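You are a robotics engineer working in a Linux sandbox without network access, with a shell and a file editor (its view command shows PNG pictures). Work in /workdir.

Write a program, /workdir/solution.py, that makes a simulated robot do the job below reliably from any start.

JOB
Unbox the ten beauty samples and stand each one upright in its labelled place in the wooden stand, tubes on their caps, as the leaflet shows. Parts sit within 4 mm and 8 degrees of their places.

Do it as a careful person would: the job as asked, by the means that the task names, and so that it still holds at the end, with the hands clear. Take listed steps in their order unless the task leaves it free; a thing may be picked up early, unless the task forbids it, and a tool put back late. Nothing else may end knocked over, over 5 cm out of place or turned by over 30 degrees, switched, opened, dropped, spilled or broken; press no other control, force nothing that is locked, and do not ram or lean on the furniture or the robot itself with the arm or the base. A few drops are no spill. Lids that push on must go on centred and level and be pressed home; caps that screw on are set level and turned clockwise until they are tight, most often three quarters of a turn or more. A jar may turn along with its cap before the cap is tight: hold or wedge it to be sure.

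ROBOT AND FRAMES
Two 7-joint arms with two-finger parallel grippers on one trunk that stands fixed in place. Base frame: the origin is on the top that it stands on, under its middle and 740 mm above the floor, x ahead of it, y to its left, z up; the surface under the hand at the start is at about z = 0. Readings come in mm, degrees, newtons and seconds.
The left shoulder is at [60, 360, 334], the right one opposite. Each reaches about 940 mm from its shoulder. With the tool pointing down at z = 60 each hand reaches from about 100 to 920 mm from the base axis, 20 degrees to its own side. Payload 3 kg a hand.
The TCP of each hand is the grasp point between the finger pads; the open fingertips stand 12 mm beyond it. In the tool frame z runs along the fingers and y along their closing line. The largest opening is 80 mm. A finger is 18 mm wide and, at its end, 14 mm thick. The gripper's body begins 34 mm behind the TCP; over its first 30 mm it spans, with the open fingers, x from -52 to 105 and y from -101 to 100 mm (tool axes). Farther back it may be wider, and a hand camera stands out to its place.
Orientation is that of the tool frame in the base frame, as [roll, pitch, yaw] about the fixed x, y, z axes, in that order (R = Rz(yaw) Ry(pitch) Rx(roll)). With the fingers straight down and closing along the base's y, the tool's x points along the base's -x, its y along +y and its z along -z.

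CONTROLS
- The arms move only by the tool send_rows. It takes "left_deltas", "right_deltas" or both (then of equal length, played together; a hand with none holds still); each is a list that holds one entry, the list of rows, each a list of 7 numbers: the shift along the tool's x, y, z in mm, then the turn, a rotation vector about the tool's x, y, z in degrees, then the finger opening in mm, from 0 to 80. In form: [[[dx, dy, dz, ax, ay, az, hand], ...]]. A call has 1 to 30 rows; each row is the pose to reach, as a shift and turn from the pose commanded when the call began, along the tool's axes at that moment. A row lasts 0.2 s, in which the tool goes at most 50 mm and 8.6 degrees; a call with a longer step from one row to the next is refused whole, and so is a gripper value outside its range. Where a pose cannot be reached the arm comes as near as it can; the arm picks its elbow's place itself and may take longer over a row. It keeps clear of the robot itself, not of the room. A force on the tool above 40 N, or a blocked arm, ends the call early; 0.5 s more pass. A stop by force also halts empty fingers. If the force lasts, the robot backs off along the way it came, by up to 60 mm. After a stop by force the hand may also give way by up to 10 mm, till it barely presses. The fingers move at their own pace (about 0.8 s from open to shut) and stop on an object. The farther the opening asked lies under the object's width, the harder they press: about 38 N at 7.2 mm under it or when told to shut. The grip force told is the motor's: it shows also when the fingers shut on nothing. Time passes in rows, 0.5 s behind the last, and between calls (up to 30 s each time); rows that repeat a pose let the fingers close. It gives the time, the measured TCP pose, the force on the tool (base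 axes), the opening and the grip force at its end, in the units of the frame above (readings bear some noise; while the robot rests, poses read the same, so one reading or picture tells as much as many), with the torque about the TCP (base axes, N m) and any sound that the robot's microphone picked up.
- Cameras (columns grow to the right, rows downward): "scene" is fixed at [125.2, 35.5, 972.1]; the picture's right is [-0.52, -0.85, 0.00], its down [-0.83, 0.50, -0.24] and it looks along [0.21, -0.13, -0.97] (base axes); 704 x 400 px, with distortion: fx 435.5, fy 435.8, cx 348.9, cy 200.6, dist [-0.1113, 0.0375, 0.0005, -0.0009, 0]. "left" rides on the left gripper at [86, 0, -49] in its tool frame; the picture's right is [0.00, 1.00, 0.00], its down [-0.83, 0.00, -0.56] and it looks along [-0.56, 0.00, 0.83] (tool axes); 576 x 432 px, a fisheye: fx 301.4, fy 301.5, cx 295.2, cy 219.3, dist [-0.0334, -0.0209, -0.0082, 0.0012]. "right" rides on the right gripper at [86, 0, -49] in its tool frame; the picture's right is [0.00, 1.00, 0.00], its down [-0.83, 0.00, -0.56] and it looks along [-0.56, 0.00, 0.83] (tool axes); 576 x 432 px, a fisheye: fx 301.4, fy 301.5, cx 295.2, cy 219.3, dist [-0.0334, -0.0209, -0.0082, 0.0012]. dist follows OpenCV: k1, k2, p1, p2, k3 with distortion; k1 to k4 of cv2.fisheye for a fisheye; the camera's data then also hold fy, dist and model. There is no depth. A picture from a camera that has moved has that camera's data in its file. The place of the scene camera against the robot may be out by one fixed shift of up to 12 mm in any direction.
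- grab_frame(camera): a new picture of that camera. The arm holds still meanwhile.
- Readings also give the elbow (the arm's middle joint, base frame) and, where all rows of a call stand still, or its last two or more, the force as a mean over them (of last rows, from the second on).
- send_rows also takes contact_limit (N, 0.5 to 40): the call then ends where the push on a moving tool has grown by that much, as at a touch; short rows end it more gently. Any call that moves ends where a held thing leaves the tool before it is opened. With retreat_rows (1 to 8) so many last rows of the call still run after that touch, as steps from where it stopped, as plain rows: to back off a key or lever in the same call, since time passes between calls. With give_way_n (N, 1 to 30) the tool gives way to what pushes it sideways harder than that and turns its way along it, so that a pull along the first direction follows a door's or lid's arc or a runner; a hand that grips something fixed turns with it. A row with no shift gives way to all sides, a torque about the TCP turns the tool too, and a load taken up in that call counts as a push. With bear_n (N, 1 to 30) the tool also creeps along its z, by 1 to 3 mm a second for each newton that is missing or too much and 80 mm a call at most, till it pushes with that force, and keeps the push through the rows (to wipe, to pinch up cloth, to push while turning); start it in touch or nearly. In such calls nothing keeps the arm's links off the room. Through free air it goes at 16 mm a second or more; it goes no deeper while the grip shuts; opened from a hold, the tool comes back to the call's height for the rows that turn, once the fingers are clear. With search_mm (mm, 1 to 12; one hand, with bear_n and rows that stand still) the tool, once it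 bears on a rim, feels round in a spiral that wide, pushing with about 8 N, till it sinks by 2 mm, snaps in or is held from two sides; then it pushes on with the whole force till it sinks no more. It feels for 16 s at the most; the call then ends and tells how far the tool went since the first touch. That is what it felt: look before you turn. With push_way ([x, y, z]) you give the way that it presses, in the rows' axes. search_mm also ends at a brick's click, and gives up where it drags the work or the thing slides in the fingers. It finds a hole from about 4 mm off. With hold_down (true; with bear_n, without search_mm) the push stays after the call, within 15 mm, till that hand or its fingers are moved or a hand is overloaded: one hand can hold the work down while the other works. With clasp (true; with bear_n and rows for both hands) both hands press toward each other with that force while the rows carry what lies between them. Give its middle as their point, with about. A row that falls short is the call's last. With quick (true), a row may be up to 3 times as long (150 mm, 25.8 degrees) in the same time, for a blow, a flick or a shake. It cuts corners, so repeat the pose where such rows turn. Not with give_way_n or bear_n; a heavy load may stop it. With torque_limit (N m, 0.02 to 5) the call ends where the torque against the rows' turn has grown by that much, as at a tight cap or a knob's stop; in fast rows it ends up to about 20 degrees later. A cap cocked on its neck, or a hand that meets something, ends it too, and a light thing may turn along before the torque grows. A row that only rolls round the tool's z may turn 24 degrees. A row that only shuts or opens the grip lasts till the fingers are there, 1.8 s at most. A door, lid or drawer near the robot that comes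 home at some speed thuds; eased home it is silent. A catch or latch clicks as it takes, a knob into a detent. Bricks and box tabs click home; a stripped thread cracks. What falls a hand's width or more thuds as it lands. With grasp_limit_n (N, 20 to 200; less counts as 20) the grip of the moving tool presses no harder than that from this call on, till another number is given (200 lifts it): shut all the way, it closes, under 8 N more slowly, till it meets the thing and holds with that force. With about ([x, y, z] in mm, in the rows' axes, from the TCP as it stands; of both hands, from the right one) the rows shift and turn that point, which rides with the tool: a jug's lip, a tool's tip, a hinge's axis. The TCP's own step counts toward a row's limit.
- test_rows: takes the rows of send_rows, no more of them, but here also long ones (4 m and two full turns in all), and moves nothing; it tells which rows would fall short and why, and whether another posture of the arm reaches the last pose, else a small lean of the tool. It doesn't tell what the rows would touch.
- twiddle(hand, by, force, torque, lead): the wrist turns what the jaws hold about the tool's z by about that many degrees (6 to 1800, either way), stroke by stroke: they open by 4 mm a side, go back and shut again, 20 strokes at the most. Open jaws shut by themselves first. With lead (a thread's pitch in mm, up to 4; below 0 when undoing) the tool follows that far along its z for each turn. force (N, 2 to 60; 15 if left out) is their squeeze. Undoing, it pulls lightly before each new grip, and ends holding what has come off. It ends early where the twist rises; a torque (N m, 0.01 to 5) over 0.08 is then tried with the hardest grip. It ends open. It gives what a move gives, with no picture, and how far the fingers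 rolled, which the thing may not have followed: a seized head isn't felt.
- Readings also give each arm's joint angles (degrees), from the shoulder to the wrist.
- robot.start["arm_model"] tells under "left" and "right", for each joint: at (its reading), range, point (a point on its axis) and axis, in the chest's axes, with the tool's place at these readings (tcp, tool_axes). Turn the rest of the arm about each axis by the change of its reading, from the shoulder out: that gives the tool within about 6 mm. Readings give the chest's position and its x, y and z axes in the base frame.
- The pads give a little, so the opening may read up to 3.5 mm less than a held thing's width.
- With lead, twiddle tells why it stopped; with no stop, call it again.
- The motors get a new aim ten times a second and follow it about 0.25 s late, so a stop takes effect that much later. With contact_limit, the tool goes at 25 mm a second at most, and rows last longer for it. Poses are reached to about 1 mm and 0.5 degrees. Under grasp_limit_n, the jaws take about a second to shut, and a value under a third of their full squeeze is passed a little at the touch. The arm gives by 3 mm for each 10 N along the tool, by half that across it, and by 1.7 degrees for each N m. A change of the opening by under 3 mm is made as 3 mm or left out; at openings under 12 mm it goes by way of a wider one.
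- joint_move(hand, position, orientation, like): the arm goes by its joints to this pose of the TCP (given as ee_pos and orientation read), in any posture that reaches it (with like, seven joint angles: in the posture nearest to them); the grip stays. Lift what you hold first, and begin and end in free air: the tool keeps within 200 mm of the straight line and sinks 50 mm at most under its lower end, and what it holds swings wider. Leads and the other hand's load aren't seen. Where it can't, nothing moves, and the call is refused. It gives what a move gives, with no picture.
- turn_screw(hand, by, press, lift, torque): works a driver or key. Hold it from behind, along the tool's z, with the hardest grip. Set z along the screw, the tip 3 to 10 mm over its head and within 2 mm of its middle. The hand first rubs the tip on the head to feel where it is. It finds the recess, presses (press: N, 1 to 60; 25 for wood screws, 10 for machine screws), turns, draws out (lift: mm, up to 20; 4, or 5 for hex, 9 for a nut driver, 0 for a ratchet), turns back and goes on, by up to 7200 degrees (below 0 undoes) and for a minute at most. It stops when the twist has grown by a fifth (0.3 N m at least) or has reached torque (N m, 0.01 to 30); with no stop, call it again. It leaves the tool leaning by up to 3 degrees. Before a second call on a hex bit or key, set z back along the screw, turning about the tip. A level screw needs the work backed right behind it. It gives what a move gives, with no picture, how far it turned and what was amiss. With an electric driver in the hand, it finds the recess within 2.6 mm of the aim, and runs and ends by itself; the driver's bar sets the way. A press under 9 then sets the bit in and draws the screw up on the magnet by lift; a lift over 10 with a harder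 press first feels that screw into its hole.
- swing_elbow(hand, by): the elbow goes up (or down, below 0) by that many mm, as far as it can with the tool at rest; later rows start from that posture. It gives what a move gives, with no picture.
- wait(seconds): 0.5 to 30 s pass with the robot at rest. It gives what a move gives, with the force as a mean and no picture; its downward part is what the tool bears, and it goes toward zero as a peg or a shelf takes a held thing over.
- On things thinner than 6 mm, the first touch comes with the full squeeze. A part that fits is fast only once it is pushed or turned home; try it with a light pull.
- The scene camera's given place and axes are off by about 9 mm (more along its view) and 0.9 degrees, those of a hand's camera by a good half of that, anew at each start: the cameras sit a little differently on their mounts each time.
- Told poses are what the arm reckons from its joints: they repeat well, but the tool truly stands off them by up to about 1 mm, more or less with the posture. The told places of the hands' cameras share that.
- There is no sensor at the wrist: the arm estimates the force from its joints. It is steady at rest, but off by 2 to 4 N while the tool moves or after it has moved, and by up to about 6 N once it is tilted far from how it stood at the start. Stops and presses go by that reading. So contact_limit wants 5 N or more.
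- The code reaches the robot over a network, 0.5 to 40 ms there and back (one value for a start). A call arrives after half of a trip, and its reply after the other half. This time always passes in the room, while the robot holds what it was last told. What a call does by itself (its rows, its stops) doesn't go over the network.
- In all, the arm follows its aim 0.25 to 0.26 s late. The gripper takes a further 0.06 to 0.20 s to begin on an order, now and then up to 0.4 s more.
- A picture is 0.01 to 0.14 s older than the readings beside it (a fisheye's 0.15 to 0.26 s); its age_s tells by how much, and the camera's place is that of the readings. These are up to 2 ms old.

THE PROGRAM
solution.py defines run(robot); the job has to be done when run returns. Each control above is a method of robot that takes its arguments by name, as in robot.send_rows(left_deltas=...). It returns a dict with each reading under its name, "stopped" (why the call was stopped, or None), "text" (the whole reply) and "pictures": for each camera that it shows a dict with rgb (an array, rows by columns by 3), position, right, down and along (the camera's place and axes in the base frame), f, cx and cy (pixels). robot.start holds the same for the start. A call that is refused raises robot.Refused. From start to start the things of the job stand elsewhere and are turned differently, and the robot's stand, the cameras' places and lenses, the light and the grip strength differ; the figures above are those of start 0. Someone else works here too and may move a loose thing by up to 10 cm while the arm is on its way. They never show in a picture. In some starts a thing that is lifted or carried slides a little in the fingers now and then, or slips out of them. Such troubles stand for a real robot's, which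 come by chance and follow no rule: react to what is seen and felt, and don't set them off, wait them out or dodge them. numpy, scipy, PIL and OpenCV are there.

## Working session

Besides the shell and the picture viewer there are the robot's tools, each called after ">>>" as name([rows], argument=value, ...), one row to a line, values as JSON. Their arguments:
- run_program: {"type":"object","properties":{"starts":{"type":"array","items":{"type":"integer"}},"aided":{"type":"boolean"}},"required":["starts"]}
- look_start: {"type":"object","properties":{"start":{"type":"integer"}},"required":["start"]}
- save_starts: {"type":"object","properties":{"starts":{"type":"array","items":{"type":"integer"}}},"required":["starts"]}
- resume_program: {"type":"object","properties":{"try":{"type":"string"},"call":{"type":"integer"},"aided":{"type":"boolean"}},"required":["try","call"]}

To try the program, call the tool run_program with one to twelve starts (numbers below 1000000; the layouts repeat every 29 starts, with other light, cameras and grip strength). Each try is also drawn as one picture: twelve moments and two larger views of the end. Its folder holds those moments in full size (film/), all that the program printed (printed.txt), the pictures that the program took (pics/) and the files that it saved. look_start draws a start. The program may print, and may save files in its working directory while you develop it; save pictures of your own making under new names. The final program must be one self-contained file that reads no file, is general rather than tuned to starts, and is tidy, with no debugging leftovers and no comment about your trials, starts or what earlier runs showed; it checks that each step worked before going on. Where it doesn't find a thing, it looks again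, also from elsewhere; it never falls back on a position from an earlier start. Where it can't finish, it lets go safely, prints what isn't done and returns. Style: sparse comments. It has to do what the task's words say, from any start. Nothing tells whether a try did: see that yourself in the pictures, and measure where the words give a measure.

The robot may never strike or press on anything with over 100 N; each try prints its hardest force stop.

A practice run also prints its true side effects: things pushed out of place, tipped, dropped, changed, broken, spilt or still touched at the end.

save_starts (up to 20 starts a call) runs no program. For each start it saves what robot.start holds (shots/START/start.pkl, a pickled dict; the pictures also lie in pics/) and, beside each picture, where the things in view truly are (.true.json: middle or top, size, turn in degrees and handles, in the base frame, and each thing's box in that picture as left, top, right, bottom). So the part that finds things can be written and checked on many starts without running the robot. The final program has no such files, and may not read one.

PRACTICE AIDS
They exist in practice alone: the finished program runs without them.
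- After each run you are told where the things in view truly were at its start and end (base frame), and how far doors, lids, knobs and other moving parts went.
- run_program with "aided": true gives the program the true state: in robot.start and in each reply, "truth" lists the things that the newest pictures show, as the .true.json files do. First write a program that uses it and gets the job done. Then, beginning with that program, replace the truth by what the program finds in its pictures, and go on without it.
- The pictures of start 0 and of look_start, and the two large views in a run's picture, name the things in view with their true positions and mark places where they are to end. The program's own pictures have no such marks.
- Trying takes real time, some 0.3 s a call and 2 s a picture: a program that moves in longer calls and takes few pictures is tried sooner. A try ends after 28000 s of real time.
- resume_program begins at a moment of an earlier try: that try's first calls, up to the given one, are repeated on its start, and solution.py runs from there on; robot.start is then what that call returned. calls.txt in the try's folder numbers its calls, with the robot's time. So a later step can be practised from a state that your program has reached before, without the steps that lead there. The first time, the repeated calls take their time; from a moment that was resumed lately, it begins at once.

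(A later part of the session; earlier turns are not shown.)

```bash
cd /workdir && head -100 runs/027_start279/trace.txt | cut -c1-220; ls runs/027_start279 runs/027_start279/pics | head -30
```

```text
1 t1.7 send r  p[569.3  63.7 360.4] q[36 20  5 88 -2 72 41] F[-1.4, -0.2, -0.2] op80.1  
2 t2.6 send l  p[364.2 473.9 360. ] q[-21 -42   0 153   0  70 -20] F[0.8, 0.0, 0.1] op80.1  
3 t5.5 join r swing<travel<_travel<arrange<look<overview<survey<_bring2 p[ 321.4 -330.1  288.2] q[  1 -42   4 160   4  75   3] F[-1.1, 0.0, 0.5] op80.1  
4 t6.2 send r set_fingers<snap<look<overview<survey<_bring2 p[ 321.3 -329.9  288.4] q[  1 -42   4 160   4  75   3] F[-1.2, 0.1, 0.6] op80.1  
5 PIC 0 r snap<look<overview<survey<_bring2
6 t7.6 join l swing<travel<_travel<arrange<look<overview<survey<_bring2 p[321.2 329.7 288.1] q[  1 -42   4 161   4  75   2] F[2.5, -0.1, 0.9] op80.1  
7 t8.4 send l set_fingers<snap<look<overview<survey<_bring2 p[321.4 329.9 288.3] q[  1 -42   4 161   4  75   2] F[2.3, -0.1, 0.9] op80.1  
8 PIC 1 l snap<look<overview<survey<_bring2
9 t10.2 join r swing<travel<_travel<arrange<look<overview<survey<_bring2 p[321.8 -79.9 288.2] q[ 33 -20  10 144  14  67  35] F[-1.2, -0.3, 0.5] op80.1  
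10 t11.0 send r set_fingers<snap<look<overview<survey<_bring2 p[321.7 -79.7 288.2] q[ 33 -20  10 144  14  66  35] F[-1.2, -0.2, 0.6] op80.1  
11 PIC 2 r snap<look<overview<survey<_bring2
12 t13.2 join r swing<travel<_travel<arrange<look<overview<survey<_bring2 p[ 471.6 -389.5  325.3] q[-11 -20   4 140   7  66  -5] F[-0.4, -0.1, 0.3] op80.1  
13 t16.0 join r swing<travel<_travel<arrange<look<overview<survey<_bring2 p[ 313.3 -720.7  365. ] q[-56 -20   2 135   1  65 -46] F[0.3, -0.2, 0.8] op80.1  
14 t17.5 join l swing<travel<_travel<arrange<look<overview<survey<_bring2 p[321.6  99.4 288.2] q[ 30 -22  11 146  14  67  32] F[0.6, 0.1, 0.4] op80.1  
15 t18.2 send l set_fingers<snap<look<overview<survey<_bring2 p[321.3 100.4 288.1] q[ 30 -22  11 147  14  67  32] F[0.5, 0.9, 0.7] op80.1  
16 PIC 3 l snap<look<overview<survey<_bring2
    fit search<survey<_bring2 stand v4 e0.34 c0.86 s0.34 n839 [ 6.4  9.3  9.1 -0.6 -0.2 -0.3] at[536.4 724.3  32.1] err[180.4 844.3   9.1] tilt1/0
    fit search<survey<_bring2 stand v4 e0.35 c0.88 s0.36 n1020 [ 6.5  9.9  8.6 -0.2 -0.4 -0.3] at[536.5 724.9  31.6] err[180.5 844.9   8.6] tilt0/0
    fit search<survey<_bring2 stand v4 e0.26 c0.77 s0.47 n1039 [  7.9 -13.9   7.2  -0.5  -0.3  -1.5] at[557.9 731.1  30.2] err[201.9 851.1   7.2] tilt1/0
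    fit search<survey<_bring2 stand v4 e0.22 c0.76 s0.46 n1146 [  0.2   2.3 -10.6   0.1  -0.1  -6.1] at[550.2 747.3  12.4] err[194.2 867.3 -10.6] tilt0/0
    fit search<survey<_bring2 stand v4 e0.27 c0.79 s0.51 n851 [ -4.6 -10.3  -1.8   0.3   0.1   2.2] at[545.4 739.7  21.2] err[189.4 859.7  -1.8] tilt0/0
    fit search<survey<_bring2 stand v4 e0.24 c0.80 s0.49 n1011 [ -2.4 -11.1  -4.4   0.2   0.2   4.3] at[547.6 738.9  18.6] err[191.6 858.9  -4.4] tilt0/0
    fit search<survey<_bring2 box v4 e0.51 c0.29 s0.06 n1522 [ 21.4 -13.9   1.6   1.7   0.4  -0.2] at[371.4 246.1  18.6] err[15.4 21.1  1.6] tilt2/0
    fit search<survey<_bring2 box v4 e0.57 c0.34 s0.02 n1582 [ -5.8 -11.5   1.2   1.9   0.4  -0.3] at[354.2 228.5  18.2] err[-1.8  3.5  1.2] tilt2/0
    fit search<survey<_bring2 box v4 e0.51 c0.31 s0.05 n1525 [ 11.4 -19.    1.5   1.8   0.3   9.8] at[371.4 246.   18.5] err[15.4 21.   1.5] tilt2/0
    fit search<survey<_bring2 box v4 e0.27 c0.26 s0.10 n1658 [10.2 13.7 -4.2 -0.4 -0.1  2.7] at[360.2 228.7  12.8] err[ 4.2  3.7 -4.2] tilt0/0
    fit search<survey<_bring2 box v4 e0.29 c0.29 s0.09 n1715 [  1.5 -12.2  -9.5  -0.2   0.6  -8.1] at[371.5 222.8   7.5] err[15.5 -2.2 -9.5] tilt1/0
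    fit search<survey<_bring2 box v4 e0.25 c0.26 s0.11 n1466 [-7.3 17.3 -1.  -0.1 -0.2  1.6] at[312.7 272.3  16. ] err[-43.3  47.3  -1. ] tilt0/0
!!! the box is not in sight
17 t26.6 join r swing<travel<_travel<arrange<look<overview<survey<_bring2 p[ 321.1 -330.6  288.2] q[  1 -42   4 161   4  75   2] F[-1.1, 1.0, 0.6] op80.1  
18 t27.4 send r set_fingers<snap<look<overview<survey<_bring2 p[ 321.2 -330.6  288.2] q[  1 -42   4 161   4  75   2] F[-0.9, 0.9, 0.6] op80.1  
19 PIC 4 r snap<look<overview<survey<_bring2
20 t29.0 join l swing<travel<_travel<arrange<look<overview<survey<_bring2 p[321.4 330.4 288.9] q[  1 -42   4 161   4  75   2] F[0.9, 0.4, 2.4] op80.1  
21 t29.7 send l set_fingers<snap<look<overview<survey<_bring2 p[321.5 330.2 288.6] q[  1 -42   4 160   4  75   2] F[1.0, 0.7, 2.3] op80.1  
22 PIC 5 l snap<look<overview<survey<_bring2
23 t31.6 join r swing<travel<_travel<arrange<look<overview<survey<_bring2 p[321.6 -79.6 288.2] q[ 33 -20  10 144  13  66  35] F[-0.3, 0.0, 0.7] op80.1  
24 t32.4 send r set_fingers<snap<look<overview<survey<_bring2 p[321.7 -80.  288.2] q[ 33 -20  10 145  14  66  35] F[-0.3, 0.1, 0.8] op80.1  
25 PIC 6 r snap<look<overview<survey<_bring2
26 t34.6 join r swing<travel<_travel<arrange<look<overview<survey<_bring2 p[ 471.6 -389.8  325.4] q[-11 -20   4 140   7  66  -5] F[-0.1, -0.2, 0.0] op80.1  
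27 t36.6 join r swing<travel<_travel<arrange<look<overview<survey<_bring2 p[ 312.1 -721.3  364.4] q[-57 -20   1 135   0  65 -45] F[0.4, -0.5, -0.1] op80.1  
28 t38.2 join l swing<travel<_travel<arrange<look<overview<survey<_bring2 p[321.6  99.2 288. ] q[ 30 -22  10 147  14  67  32] F[1.8, 0.5, 0.3] op80.1  
29 t38.9 send l set_fingers<snap<look<overview<survey<_bring2 p[321.9  99.7 288.1] q[ 30 -22  10 147  14  67  32] F[1.0, 0.1, 0.3] op80.1  
30 PIC 7 l snap<look<overview<survey<_bring2
31 t40.8 join r swing<travel<_travel<arrange<look<overview<survey<_bring2 p[ 278.1 -479.8  293.5] q[-20 -34  -1 155 -10  87 -17] F[-0.3, 0.3, 1.2] op80.1  
32 t41.5 send r set_fingers<snap<look<overview<survey<_bring2 p[ 278.2 -480.1  293.5] q[-20 -34  -1 155 -10  87 -17] F[-0.4, 0.4, 1.3] op80.1  
33 PIC 8 r snap<look<overview<survey<_bring2
34 t43.7 join l swing<travel<_travel<arrange<look<overview<survey<_bring2 p[277.9 480.  294. ] q[-20 -34  -1 155 -10  87 -17] F[0.5, -0.1, 1.3] op80.1  
35 t44.5 send l set_fingers<snap<look<overview<survey<_bring2 p[277.9 480.1 294. ] q[-20 -34  -1 155 -10  87 -17] F[0.7, -1.2, 0.9] op80.1  
36 PIC 9 l snap<look<overview<survey<_bring2
37 t46.5 join r swing<travel<_travel<arrange<look<overview<survey<_bring2 p[ 247.9 -200.   293.8] q[ 24 -37   5 157  16  86  22] F[-0.5, 0.4, 0.2] op80.1  
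38 t47.3 send r set_fingers<snap<look<overview<survey<_bring2 p[ 247.9 -200.1  294.2] q[ 24 -37   5 157  16  86  22] F[-0.6, 0.4, 0.0] op80.1  
39 PIC 10 r snap<look<overview<survey<_bring2
40 t49.3 join l swing<travel<_travel<arrange<look<overview<survey<_bring2 p[248.1 199.7 294.3] q[ 24 -36   5 157  16  86  23] F[-0.1, 2.7, -0.4] op80.1  
41 t50.1 send l set_fingers<snap<look<overview<survey<_bring2 p[248.2 200.  294.2] q[ 24 -36   5 157  16  86  22] F[0.0, 2.7, -0.5] op80.1  
42 PIC 11 l snap<look<overview<survey<_bring2
43 t51.3 join r swing<travel<_travel<arrange<look<overview<survey<_bring2 p[ 371.6 -210.4  288.9] q[ 21 -25   2 149   6  70  19] F[-1.0, 0.5, 0.3] op80.1  
44 t52.0 send r set_fingers<snap<look<overview<survey<_bring2 p[ 371.3 -210.5  288.7] q[ 21 -25   2 149   6  70  20] F[-0.9, 0.4, 0.2] op80.1  
45 PIC 12 r snap<look<overview<survey<_bring2
46 t53.3 join l swing<travel<_travel<arrange<look<overview<survey<_bring2 p[371.7 209.9 288.6] q[ 21 -25   1 149   7  70  20] F[0.2, 0.8, 1.6] op80.1  
47 t54.0 send l set_fingers<snap<look<overview<survey<_bring2 p[371.4 209.9 288.4] q[ 21 -25   1 149   7  69  20] F[0.6, 0.7, 1.6] op80.1  
48 PIC 13 l snap<look<overview<survey<_bring2
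    fit search<survey<_bring2 stand v10 e0.26 c0.81 s0.37 n1706 [ 13.4 -12.5   5.3  -0.2   1.3 -31.1] at[563.4 732.5  28.3] err[207.4 852.5   5.3] tilt1/0
    fit search<survey<_bring2 stand v10 e0.21 c0.68 s0.38 n2028 [  0.8 -10.1   2.    0.4  -0.1  -2.1] at[550.8 734.9  25. ] err[194.8 854.9   2. ] tilt0/0
    fit search<survey<_bring2 stand v10 e0.37 c0.79 s0.38 n1711 [ 0.7 12.6  6.4 -0.3  0.5  0.9] at[535.7 727.6  29.4] err[179.7 847.6   6.4] tilt1/0
    fit search<survey<_bring2 stand v10 e0.31 c0.84 s0.38 n2030 [-0.3 20.4  0.5 -0.4  1.8  3.4] at[534.7 735.4  23.5] err[178.7 855.4   0.5] tilt2/0
    fit search<survey<_bring2 stand v10 e0.21 c0.75 s0.48 n1685 [-1.8  2.6 -3.1  0.2 -0.  -0.6] at[538.2 752.6  19.9] err[182.2 872.6  -3.1] tilt0/0
    fit search<survey<_bring2 stand v10 e0.24 c0.73 s0.49 n1986 [ 5.6  8.3 -8.1  0.4  0.2  2.2] at[545.6 758.3  14.9] err[189.6 878.3  -8.1] tilt0/0
    fit search<survey<_bring2 box v10 e0.41 c0.33 s0.08 n3364 [16.8 -9.9 -0.9  0.1  0.6 -0.1] at[371.8 250.1  16.1] err[15.8 25.1 -0.9] tilt1/0
    fit search<survey<_bring2 box v10 e0.51 c0.36 s0.02 n3459 [-4.3 -8.4  6.8  1.1  0.2 -0.7] at[355.7 226.6  23.8] err[-0.3  1.6  6.8] tilt1/0
    fit search<survey<_bring2 box v10 e0.43 c0.31 s0.07 n3367 [ 12.2 -13.8   0.6   1.9   0.2   9.6] at[372.2 246.2  17.6] err[16.2 21.2  0.6] tilt2/0
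    fit search<survey<_bring2 box v10 e0.43 c0.29 s0.05 n3570 [ 16.6  -3.8   3.1   1.    1.7 -20.7] at[371.6 206.2  20.1] err[ 15.6 -18.8   3.1] tilt2/0
    fit search<survey<_bring2 box v10 e0.27 c0.31 s0.11 n3510 [  4.1 -11.7  -1.8  -0.7   0.3  -0.4] at[354.1 243.3  15.2] err[-1.9 18.3 -1.8] tilt1/0
    fit search<survey<_bring2 box v10 e0.27 c0.29 s0.11 n3372 [-3.5  4.4  1.6 -0.8 -0.2  1.5] at[321.5 259.4  18.6] err[-34.5  34.4   1.6] tilt1/0
49 t69.5 join l swing<travel<_travel<arrange<look<survey<_bring2 p[492.3 704.9 530.4] q[-39 -19   0 122   3  45 -58] F[2.1, 0.0, 1.7] op80.1  
50 t70.9 join l swing<travel<_travel<arrange<look<survey<_bring2 p[387.8 727.1 266.3] q[-42  -6  -7 137   5  45 -53] F[1.4, 0.1, 1.4] op80.1  
51 t71.6 send l set_fingers<snap<look<survey<_bring2 p[387.7 727.  266.2] q[-42  -6  -7 137   5  45 -53] F[1.3, 0.4, 0.3] op80.1  
52 PIC 14 l snap<look<survey<_bring2
53 t73.7 join l swing<travel<_travel<arrange<look<survey<_bring2 p[407.9 801.4 266.2] q[-54   6   0 121   7  52 -87] F[-0.7, 0.1, 2.3] op80.1  
54 t74.4 send l set_fingers<snap<look<survey<_bring2 p[408.  801.2 266.3] q[-54   6   0 121   7  52 -87] F[-0.5, 0.1, 2.4] op80.1  
55 PIC 15 l snap<look<survey<_bring2
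56 t75.5 send l set_fingers<snap<look<survey<_bring2 p[408.  801.2 266.3] q[-54   6   0 121   7  52 -87] F[-0.7, 0.2, 2.5] op80.1  
57 PIC 16 l snap<look<survey<_bring2
!!! the pictures of the left camera do not agree
58 t78.7 join r swing<travel<_travel<arrange<look<overview<survey<_bring2 p[ 321.7 -330.3  288.3] q[  1 -41   4 160   4  75   2] F[-0.4, 0.4, 0.9] op80.1  
59 t79.5 send r set_fingers<snap<look<overview<survey<_bring2 p[ 321.8 -330.4  288.4] q[  1 -41   4 160   4  75   2] F[-0.4, 0.4, 1.1] op80.1  
60 PIC 17 r snap<look<overview<survey<_bring2
61 t81.6 join l swing<travel<_travel<arrange<look<overview<survey<_bring2 p[393.8 616.9 361.7] q[-29 -20  -6 134  -6  72 -33] F[0.2, 1.8, 0.5] op80.1  
62 t83.2 join l swing<travel<_travel<arrange<look<overview<survey<_bring2 p[321.4 330.1 288.8] q[  1 -42   4 161   4  75   3] F[-0.7, 1.0, 0.7] op80.1  
63 t83.9 send l set_fingers<snap<look<overview<survey<_bring2 p[321.1 329.8 288.5] q[  1 -42   4 161   4  75   3] F[-0.8, 2.0, 0.5] op80.1  
64 PIC 18 l snap<look<overview<survey<_bring2
65 t85.6 join r swing<travel<_travel<arrange<look<overview<survey<_bring2 p[321.5 -79.5 288.4] q[ 33 -20  10 144  14  67  35] F[-0.3, -0.2, 1.1] op80.1  
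66 t86.3 send r set_fingers<snap<look<overview<survey<_bring2 p[321.5 -80.3 288.4] q[ 33 -20  10 144  14  67  35] F[-0.3, -0.1, 0.9] op80.1  
67 PIC 19 r snap<look<overview<survey<_bring2
68 t88.6 join r swing<travel<_travel<arrange<look<overview<survey<_bring2 p[ 471.5 -390.5  325. ] q[-11 -20   4 139   7  66  -5] F[-1.0, 1.5, 0.2] op80.1  
69 t91.4 join r swing<travel<_travel<arrange<look<overview<survey<_bring2 p[ 312.6 -720.8  364.6] q[-57 -20   2 135   0  65 -45] F[-0.9, 0.2, -0.3] op80.1  
70 t92.9 join l swing<travel<_travel<arrange<look<overview<survey<_bring2 p[321.1  99.7 288.4] q[ 30 -22  10 147  14  67  32] F[1.0, 1.4, 0.8] op80.1  
71 t93.7 send l set_fingers<snap<look<overview<survey<_bring2 p[321.   99.7 288.4] q[ 30 -22  10 147  14  67  32] F[0.9, 1.2, 0.7] op80.1  
72 PIC 20 l snap<look<overview<survey<_bring2
73 t96.3 join r swing<travel<_travel<arrange<look<overview<survey<_bring2 p[ 278.2 -480.   293.9] q[-20 -34  -1 155 -10  87 -17] F[-1.7, -0.4, 0.2] op80.1  
74 t97.0 send r set_fingers<snap<look<overview<survey<_bring2 p[ 278.2 -480.   293.9] q[-20 -34  -1 155 -10  87 -17] F[-1.7, -0.5, 0.2] op80.1  
runs/027_start279:
calls.pkl
calls.txt
film
film.png
log.pkl
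pics
printed.txt
solution.py
trace.txt

runs/027_start279/pics:
000_left.json
000_left.png
000_right.json
000_right.png
000_scene.json
000_scene.png
006_right.json
006_right.png
009_left.json
009_left.png
013_right.json
013_right.png
019_left.json
019_left.png
023_right.json
023_right.png
026_left.json
026_left.png
```

```bash
cd /workdir && cat src/g_watch.py
```

```text
# ---------------------------------------------------------------- finding and following the things

# How far a pose may be off: along x, y, z in mm, and round them in degrees.
SETTLED, SHIFTED, TUMBLED = (2, 2, 0.7, 1, 1, 2.5), (8, 8, 0.7, 1, 1, 12), (6, 6, 5, 8, 8, 12)
SEATED = (1.5, 1.5, 1, 2, 2, 4)
HOLDER_SETTLED, HOLDER_SOUGHT = (1.5, 1.5, 0.7, 0.1, 0.1, 0.4), (12, 12, 5, 0.5, 0.5, 4)
MOUNTED, HOLDER_FOUND = (4, 4, 6, 0.6, 0.6, 0.6), (5, 5, 0.7, 0.05, 0.05, 1)
HELD, OFFERED, SLID = (1.5, 0.5, 2.5, 1, 2, 1.5), (2, 1, 2, 1, 2.5, 1), (5, 0.7, 6, 1, 8, 1.5)
TOURS = [((380, -330), (380, 330), (380, -80), (380, 100)),
         ((260, -480), (260, 480), (230, -200), (230, 200), (430, -210), (430, 210))]
CELL = 5
TABLE = np.stack(np.meshgrid(np.arange(40.0, 700, CELL), np.arange(-750.0, 751, CELL), 0, indexing='ij'), -1)[:, :, 0]


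def at_rest(sample, at, level):
    """The nearest pose in which the sample simply rests on a surface at that level."""
    ups = np.vstack([sample.twins(rest)[:, Z, :3] for rest in sample.rests]) @ at[:3, :3].T
    lean = np.cross(ups[ups[:, Z].argmax()], UP)
    middle = pose(sample.middle(at))
    at = middle @ pose(turn=Rotation.from_rotvec(unit(lean) * np.arcsin(size(lean))).as_matrix()) @ inverse(middle) @ at
    return raised(at, level - carry(at, sample.corners)[:, Z].min())


def believed(match, edges=0.6):
    return match.seen >= 15 and match.edges > edges and match.colour > 0.14


def sure(sample, match, edges):
    return believed(match, edges + 0.3 * match.spill * (sample.colour != 'white'))


def belied(match):
    return match.seen >= 50 and match.edges < 0.5 and match.colour < 0.25


def merit(match):
    return (match.edges + 0.5 * match.colour * (1 - match.spill)) * match.seen / (match.seen + 10)


def edge_on(view, sample):
    """Whether a sachet shows too little of itself to be measured."""
    return sample.thin and abs(unit(sample.middle(sample.pose) - view.camera[:3, 3]) @ sample.pose[:3, X]) < 0.25


def apart(thing, first, second):
    return size(carry(first, thing.corners) - carry(second, thing.corners)).max(-1).min()


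def distinct(thing, poses, count):
    found = []
    for at in poses:
        if len(found) < count and all(apart(thing, thing.twins(at), other) > thing.girth / 12 for other in found):
            found.append(at)
    return found


def evidence(views, colour, points, blockers):
    """0 to 1: how well the pictures show that colour at the points."""
    total, count = 0, 0.5
    for view in views:
        pixels = view.project(carry(inverse(view.camera), points))
        seen = view.shows(pixels)
        seen[seen] = ~hidden(view.camera[:3, 3], points[seen], view.blockers + blockers)
        share = view.share(colour) * (1 - view.share('wood') * (colour != 'wood'))
        total, count = total + seen * share[view.index(pixels)], count + seen
    return np.float32(total / count)


def footprint(corners):
    """A filter for maps of the table that answers to a patch of this shape."""
    half = int(abs(corners[:, :2]).max() / CELL) + 4
    inner = np.zeros((2 * half + 1,) * 2, np.float32)
    cv2.fillConvexPoly(inner, cv2.convexHull(np.int32(corners[:, 1::-1] / CELL + half + 0.5)), 1)
    around = cv2.dilate(inner, np.ones((7, 7))) - inner
    return inner / inner.sum() - 0.8 * around / around.sum()


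class Watcher(Mover):
    def __init__(self, robot):
        super().__init__(robot)
        self.surveys = 0
        self.surveyed = self.just_surveyed = False

    def snap(self, arm, opening=None):
        arm.set_fingers(arm.asked if arm.held or opening is None else opening)
        self.check_grip(arm)
        picture = self.robot.grab_frame(camera=arm.name)['pictures'][arm.name]
        loads = solids_of(each.held for each in self.arms if each.held)
        body, *_, finger, other_finger = arm.solids()
        return View(arm, picture, [body, finger, other_finger] + self.other(arm).solids() + loads)

    def look(self, target, distance, bearing, dip=65, arms=None):
        bearings = [(abs(swerve) / 10, bearing + swerve) for swerve in range(-90, 91, 15)]
        for arm, *postures in self.lookouts(np.array([target], float), distance, bearings, dip, arms or self.arms):
            with suppress(Setback):
                self.arrange(arm, *postures)
                return self.snap(arm, 80)
        raise Setback('no place to look from')

    def side_views(self, holder):
        """The other hand's picture of the held sample, if it can take one, tied to this hand by way of the stand."""
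        views, aside = [], self.other(holder).joints
        for arm, joints, _ in self.side_lookouts(holder):
            with suppress(Setback):
                self.travel(arm, joints)
                views.append(self.snap(arm, 80))
                break
        self.travel(self.other(holder), aside)
        self.check_grip(holder)
        for view in views:
            match = self.fit(self.stand, [view], self.stand.pose, (2, 2, 2, 0.2, 0.2, 0.3))
            if match.seen > 150 and believed(match, 0.7):
                view.tool = self.stand.pose @ inverse(match.pose) @ view.tool
        return views

    def overview(self, tour):
        return [self.look((x, y, 0), 380, 0, 70, [self.arms[int(y > 0)]]) for x, y in tour]

    def around(self, place, distance):
        return [self.look(place, distance, bearing) for bearing in (35, -35)]

    def scenery(self, but):
        things = [self.stand, self.box] + self.samples
        return solids_of(thing for thing in things if thing is not but and not self.holding(thing))

    def read_print(self, sample, views):
        """Tells top from foot by the print where the shape does not; tells whether the pose had to be flipped."""
        if not sample.reversible:
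            return False
        points, normal = sample.heading()
        for view, (index, flip) in itertools.product(views, enumerate(sample.flips)):
            frame = inverse(view.camera) @ sample.pose @ flip
            sighting = Sighting(view, sample, lambda _: frame, self.scenery(sample))
            seen, toward = sighting.visible(points, None), inverse(frame)[:3, 3] - points.mean(0)
            if unit(toward) @ normal > 0.3 and size(toward) < 330 and seen.mean() > 0.6:
                detail = np.median(view.fine_detail[view.index(sighting.pixels(points[seen], None))])
                sample.ink[index] += np.clip((detail - 0.012) / 0.008, -1, 1)
        orders = np.arange(4)[:, None] ^ np.arange(4)
        best = np.argmax(sample.ink[orders] @ sample.printed - (0, 1, 1.1, 1.1))
        sample.pose, sample.ink = sample.pose @ sample.flips[best], sample.ink[orders[best]]
        if arm := self.holding(sample):
            arm.hold = inverse(sample.pose) @ arm.tool
        return best > 0

    def fit(self, thing, views, guess, spread, pivot=None, rounds=4):
        """Moves the guess along and round the pivot's axes till it matches the pictures."""
        pivot = pose(thing.middle(guess)) if pivot is None else pivot
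        rest, scenery, squash = inverse(pivot) @ guess, self.scenery(thing), np.eye(4)
        if (arm := self.holding(thing)) and by_edges(thing, arm.hold):
            squash[Y, Y] = (arm.opening + PAD_GIVE) / np.ptp(thing.corners[:, Y])

        def sighting(view):
            toward = inverse(view.camera) @ pivot
            return Sighting(view, thing, lambda steps: toward @ from_step(steps) @ rest @ squash, scenery)

        fit = Fit([sighting(view) for view in views], spread)
        match = fit.fine(fit.rough(np.zeros(6), rounds=rounds)[1] if rounds else np.zeros(6))
        return match._replace(pose=pivot @ from_step(match.steps) @ rest)

    def onto_top(self, points):
        """The points under these on the table, the foam or the stand."""
        points = points * (1, 1, 0)
        for frame, hull in self.stand.solids() + self.box.solids()[:1]:
            over = (abs(carry(inverse(frame), points) - hull.middle) < hull.half)[..., :2].all(-1)
            points[over, Z] = hull.corners[:, Z].max()
        return points

    def resting_poses(self, thing, views, count):
        """For each way to rest, the poses in which the pictures best show the thing's colour."""
        top, blockers = self.onto_top(TABLE), self.scenery(thing) + self.leaflet.solids() + self.room[1:]
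        corners = np.vstack([hull.corners for hull in thing.coloured])
        found = []
        for rest in thing.rests:
            options, points = [], top + carry(rest, corners).mean(0) * UP
            shown = evidence(views, thing.colour, points, blockers)
            if thing.colour == 'white':
                shown = np.where(top[..., Z] > 0, shown, evidence(views, 'bright', points, blockers))
            turn = thing.symmetry if tilt_of(rest) % 180 < 1 else 360
            for angle in np.arange(0, turn, 10) - turn // 20 * 10:
                turned = spun(Z, angle) @ pose(thing.middle(rest) * (-1, -1, 0)) @ rest
                score = cv2.filter2D(shown, -1, footprint(carry(turned, corners)))
                peaks = (score == cv2.dilate(score, np.ones((9, 9)))) & (score > max(0.4 * score.max(), 0.02))
                options += zip(score[peaks], pose(top[peaks]) @ turned)
            found += distinct(thing, [at for _, at in sorted(options, key=lambda option: -option[0])], count)
        return found

    def leaning_poses(self, sample, views, place):
        """Poses of any attitude near the place that match the sample's colour and creases, best first."""
        cells = place * (1, 1, 0) + grid(range(-100, 101, 5), range(-100, 101, 5), range(5, 110, 5))
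        cells = cells[cells[:, Z] > self.onto_top(cells)[:, Z]]
        odds = np.float64(evidence(views, sample.colour, cells, self.scenery(sample))) ** 4 + 1e-9
        inner = np.vstack([hull.skin(sample.girth / 25)[0] for hull in sample.coloured])
        centre = inner.mean(0)
        creases = np.vstack([hull.edges[hull.sharp] for hull in sample.hulls]) - centre
        points, index = spread_along(creases, size(creases[:, 1] - creases[:, 0]).sum() / 25.3)
        ahead, inner = points + unit(creases[index, 1] - creases[index, 0]), 0.85 * (inner - centre)

        def scores(poses, slack):
            total = 0
            for view in views:
                frames = inverse(view.camera) @ poses
                edge, along, inside = (view.project(carry(frames, each)) for each in (points, ahead, inner))
                colour = (view.share(sample.colour)[view.index(inside)] * view.shows(inside)).mean(-1, dtype=float)
                near = view.nearness(edge, (along - edge)[..., ::-1] * (1, -1), slack).mean(-1)
                total += np.sqrt(colour) * (0.2 + near)
            return total

        places = self.random.choice(cells, 20000, p=odds / odds.sum())
        poses = pose(places, Rotation.random(len(places), self.random).as_matrix())
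        poses = poses[np.argsort(-scores(poses, 9))[:200]]
        for scatter in (9, 8, 7, 6, 5, 4, 3, 2):
            steps = self.random.normal(0, scatter, (40, 6)) * self.random.uniform(size=(40, 1))
            trials = poses[:, None] @ from_step(steps)
            poses = trials[np.arange(len(poses)), scores(trials, scatter).argmax(1)]
        return poses[np.argsort(-scores(poses, 3))] @ pose(-centre)

    def search(self, thing, views, guesses, spread):
        return [self.fit(thing, views, guess, spread, rounds=5) for guess in guesses]

    def calibrate(self, arm, views):
        """Finds how the camera really sits on the hand, from pictures of the stand."""
        def sighting(view):
            return Sighting(view, self.stand, lambda steps: inverse(view.camera @ from_step(steps[..., :6]))
                            @ levelled(self.stand.pose) @ from_step(steps[..., 6:]), self.scenery(self.stand))

        fit = Fit([sighting(view) for view in views if view.arm is arm], MOUNTED + HOLDER_FOUND)
        match = fit.fine(fit.rough(np.zeros(12), rounds=6)[1], (5, 4, 3, 2.5, 2))
        if match.edges < 0.7:
            raise Setback(f'the pictures of the {arm.name} camera do not agree')
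        arm.mount, arm.calibrated = arm.mount @ from_step(match.steps[:6]), True
        self.stand.pose = levelled(self.stand.pose) @ from_step(match.steps[6:])

    def find_leaflet(self, views):
        """Its plane is the one on which the print of all pictures falls together."""
        columns = np.arange(-500, 501, 4)
        sheet = grid([0], columns, range(8, 130, 4))
        middle = (self.stand.pose[:3, 3] + self.box.pose[:3, 3]) / 2
        prints = [np.tanh(8 * (cv2.GaussianBlur(view.light, (0, 0), 1.5) - cv2.GaussianBlur(view.light, (0, 0), 5)))
                  for view in views]

        def plane(x, turn):
            return pose((x, middle[Y], 0), rot(Z, turn) @ rot(Y, LEAFLET_LEAN))

        def agreement(option):
            pixels = [view.project(carry(inverse(view.camera) @ plane(*option), sheet)) for view in views]
            shades = np.array([ink[view.index(at)] * view.shows(at) for ink, view, at in zip(prints, views, pixels)])
            by_column = (shades.sum(0) ** 2 - (shades ** 2).sum(0)).reshape(len(columns), -1).sum(1)
            sums = np.convolve(by_column, np.ones(LEAFLET_WIDTH // 4), 'same')
            return sums.max(), columns[sums.argmax()]

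        best = max(grid(middle[X] + np.arange(120, 330, 4), range(-12, 13, 3)), key=agreement)
        best = max(best + grid(range(-3, 4), range(-2, 3)), key=agreement)
        self.leaflet.pose = plane(*best) @ pose((0, agreement(best)[1], 0))
        self.wall.pose = pose((self.leaflet.pose[X, 3] + 200, 0, 0))

    def expect(self, samples):
        for sample in samples:
            sample.pose = self.stand.pose @ sample.seat if sample.done else self.box.pose @ sample.packed

    def survey(self):
        """Finds the stand, the box, the leaflet and the samples, and calibrates the cameras on the way."""
        resting = [sample for sample in self.samples if not self.holding(sample)]
        for thing in [self.stand, self.box] + resting:
            thing.forget()
        self.unexplored = UNEXPLORED + (FAR_SIDE if self.leaflet.pose is None else [])
        self.surveys += 1
        views = self.overview(TOURS[0] + TOURS[1] * (self.surveys > 1))
        for holder in (self.stand, self.box):
            guesses = self.resting_poses(holder, views, 6)
            match = max(self.search(holder, views, guesses, HOLDER_SOUGHT), key=merit, default=None)
            if match is None or match.colour < 0.35:
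                raise Surprise(f'the {holder.name} is not in sight')
            holder.pose = levelled(match.pose)
        self.expect(resting)
        for arm in self.arms[::-1]:
            if not arm.calibrated:
                views += [self.look(self.stand.middle(self.stand.pose), 250, -arm.side * bearing, arms=[arm])
                          for bearing in (0, 60, 30)]
                self.calibrate(arm, views)
        views += self.around(self.box.middle(self.box.pose), 290)
        for holder in (self.stand, self.box):
            match = self.fit(holder, views, levelled(holder.pose), (6, 6, 0.7, 0.1, 0.1, 1))
            if not believed(match, 0.5):
                raise Surprise(f'the pictures of the {holder.name} do not agree')
            holder.pose = match.pose
        if self.leaflet.pose is None:
            self.find_leaflet(views)
        self.unexplored = []
        self.expect(resting)
        for sample in resting:
            match = self.fit(sample, views, sample.pose, SETTLED)
            sample.pose = match.pose if believed(match, 0.65) else None
        for sample in resting:
            if sample.pose is None:
                sample.done = False
                sample.last_pose = self.identify(sample, views)[0].pose
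        bare = cv2.erode(cv2.blur(evidence(views, 'white', TABLE, self.scenery(None)), (5, 5)), np.ones((15, 15)))
        self.free_spots = TABLE[::8, ::8][(bare > 0.4)[::8, ::8] & (TABLE[::8, ::8, X] > 230)]
        self.surveyed = self.just_surveyed = True

    def plausible(self, sample, match):
        """Whether enough of it is seen, and none of it is sunk into anything but the pockets and the holes."""
        points = carry(match.pose, sample.skin[::3])
        hollows = [solid for each in self.samples for at in (self.box.pose @ each.packed, self.stand.pose @ each.seat)
                   for solid in placed(at, each.hulls)]
        sunk = distances(points, self.supports()) < -8
        sunk |= distances(points, solids_of([self.leaflet, self.wall])) < -25
        return match.seen > 120 and not (sunk & (distances(points, hollows) > 6)).any()

    def identify(self, sample, views, leaning_near=None):
        """Matches of a sample, best first: in its pocket, in its place, where it was or else anywhere in view."""
        matches = [self.fit(sample, views, self.box.pose @ sample.packed, SETTLED)]
        matches += [self.fit(sample, views, self.stand.pose @ sample.seat @ spun(Z, turn), (*SEATED[:5], 15))
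                    for turn in range(0, sample.symmetry, 45)]
        askew = self.search(sample, views, [sample.last_pose] * (sample.last_pose is not None), TUMBLED)
        if not any(sure(sample, match, 0.8) and match.seen > 120 for match in matches + askew):
            guesses = self.resting_poses(sample, views, 5)
            if leaning_near is not None:
                guesses += distinct(sample, self.leaning_poses(sample, views, leaning_near), 12)
            askew += self.search(sample, views, guesses, TUMBLED)
        if askew := [match for match in askew if self.plausible(sample, match)]:
            best = max(askew, key=merit).pose
            level = self.onto_top(sample.middle(best)[None])[0, Z]
            flat = self.fit(sample, views, at_rest(sample, best, level), SETTLED)
            matches += [flat] if self.plausible(sample, flat) else []
        ranked = [(merit(match) + 0.07, match) for match in matches] + [(merit(match), match) for match in askew]
        return [match for _, match in sorted(ranked, key=lambda pair: -pair[0])]

    def clues(self, sample, place):
        """Yields places at which to look closely for a sample: the given one, then any that wider looks suggest."""
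        yield place
        for tour in TOURS:
            tried = []
            for match in self.identify(sample, self.reviewed(self.overview(tour))):
                place = sample.middle(match.pose)
                if believed(match, 0.45) and len(tried) < 3 and all(size(place - other) > 40 for other in tried):
                    tried.append(place)
                    sample.last_pose = match.pose
                    yield place

    def examine(self, sample, place, leads=1):
        """The sample's pose from close pictures of the place or of a spot that they point to, or None."""
        views = self.reviewed(self.around(place, 250))
        match = self.identify(sample, views, place)[0]
        if size(sample.middle(match.pose) - place) > 50 and believed(match, 0.5) and leads:
            sample.last_pose = match.pose
            return self.examine(sample, sample.middle(match.pose), leads - 1)
        if not sure(sample, match, 0.78):
            views += [self.look(place, 250, bearing, 55) for bearing in (85, -85)]
            match = self.identify(sample, views, place)[0]
        found = size(sample.middle(match.pose) - place) < 70 and sure(sample, match, 0.64)
        return (match.pose if found else None), views

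    def find(self, sample):
        before = self.box.pose @ sample.packed if sample.last_pose is None else sample.last_pose
        for place in self.clues(sample, np.minimum(sample.middle(before), (np.inf, np.inf, 70))):
            with suppress(Setback):
                found, views = self.examine(sample, place)
                if found is not None:
                    sample.pose = max(sample.twins(found), key=lambda twin: np.sum(twin[:3, :3] * before[:3, :3]))
                    sample.ink *= apart(sample, sample.pose, before) < 15
                    self.read_print(sample, views)
                    sample.done = self.seated(sample, sample.pose)
                    return
        raise Setback(f'the {sample.name} is nowhere to be seen')

    def seated(self, sample, at):
        off = inverse(self.stand.pose @ sample.seat) @ at
        at_rim = carry(off, [HOLE_DEPTH * UP])[0] - HOLE_DEPTH * UP
        return size(at_rim[:2]) < 4 and abs(at_rim[Z]) < 4 and tilt_of(off) < 8

    def review(self, view):
        """Makes sure that nothing in the picture has been moved."""
        for holder in () if self.just_surveyed else (self.stand, self.box):
            matches = (self.fit(holder, [view], holder.pose, HOLDER_SETTLED, rounds=rounds) for rounds in (0, 4))
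            if all(match.seen > 150 and match.edges < 0.56 for match in matches):
                self.surveyed = False
                raise Surprise(f'the {holder.name} seems to have been moved')
        for sample in self.samples:
            if sample.pose is not None and not sample.done and not self.holding(sample):
                if belied(self.fit(sample, [view], sample.pose, SETTLED, rounds=0)):
                    sample.forget()
                    raise Surprise(f'the {sample.name} has been moved')

    def reviewed(self, views):
        for view in views:
            self.review(view)
        return views

    def sight(self, arm, sample):
        """Measures the sample just under the hand."""
        view, before = self.snap(arm), sample.pose
        self.review(view)
        if edge_on(view, sample):
            return
        match = self.fit(sample, [view], before, SETTLED)
        if not believed(match, 0.75):
            match = max(match, self.fit(sample, [view], before, SHIFTED, rounds=6), key=merit)
        sample.pose = match.pose
        if not believed(match) or apart(sample, match.pose, before) > 7:
            sample.forget()
            raise Surprise(f'the {sample.name} has been moved')
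        if self.read_print(sample, [view]):
            raise Surprise(f'the {sample.name} lies the other way round')

    def measure_hold(self, arm, view, closely=False):
        """Measures how the sample sits in the fingers, in doubt from two sides; tells how far it has slid."""
        sample, own = arm.held, view.arm is arm
        before, spread = sample.pose, HELD if own else OFFERED
        if edge_on(view, sample) and not closely:
            return 0
        match = self.fit(sample, [view], before, spread, arm.tool)
        doubt = closely or not believed(match, 0.75) or abs(match.steps / spread).max() > 2.5
        more = [] if not doubt else self.side_views(arm) if own else [self.snap(arm)]
        if more:
            guesses = [arm.tool @ pose(slide * UP, rot(Y, swing)) @ inverse(arm.hold)
                       for slide in (0, 10) for swing in (0, -15, 15, -30, 30, -50, 50, -75, 75)]
            guesses.append(before @ pose(2 * sample.coloured[0].middle, rot(X, 180)))
            matches = [self.fit(sample, [view] + more, guess, SLID, arm.tool) for guess in guesses]
            gripped = [each for each in matches if fits_fingers(sample, inverse(each.pose) @ arm.tool, arm.opening)]
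            best = max(gripped or matches,
                       key=lambda each: merit(each) - min(apart(sample, each.pose, before) / 200, 0.05))
            match = self.fit(sample, [view] + more * own, best.pose, spread, arm.tool)
        elif edge_on(view, sample):
            return 0
        if believed(match, 0.55):
            sample.pose, arm.hold = match.pose, inverse(match.pose) @ arm.tool
            if self.read_print(sample, [view] + more):
                raise Surprise(f'the {sample.name} is held the other way round')
        return apart(sample, sample.pose, before)

    def measure_stand(self, view):
        match = self.fit(self.stand, [view], levelled(self.stand.pose), HOLDER_SETTLED)
        if believed(match, 0.7):
            for sample in self.samples:
                if sample.done:
                    sample.pose = match.pose @ inverse(self.stand.pose) @ sample.pose
            self.stand.pose = match.pose

    def inspect(self, sample, views):
        """Checks that a sample stands in its place; if in doubt, it has to be looked for."""
        match = self.fit(sample, views, sample.pose, SEATED)
        shown = believed(match, 0.65) and not all(edge_on(view, sample) for view in views)
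        sample.done = shown and self.seated(sample, match.pose) and not self.read_print(sample, views)
        if not sample.done:
            sample.forget()
```

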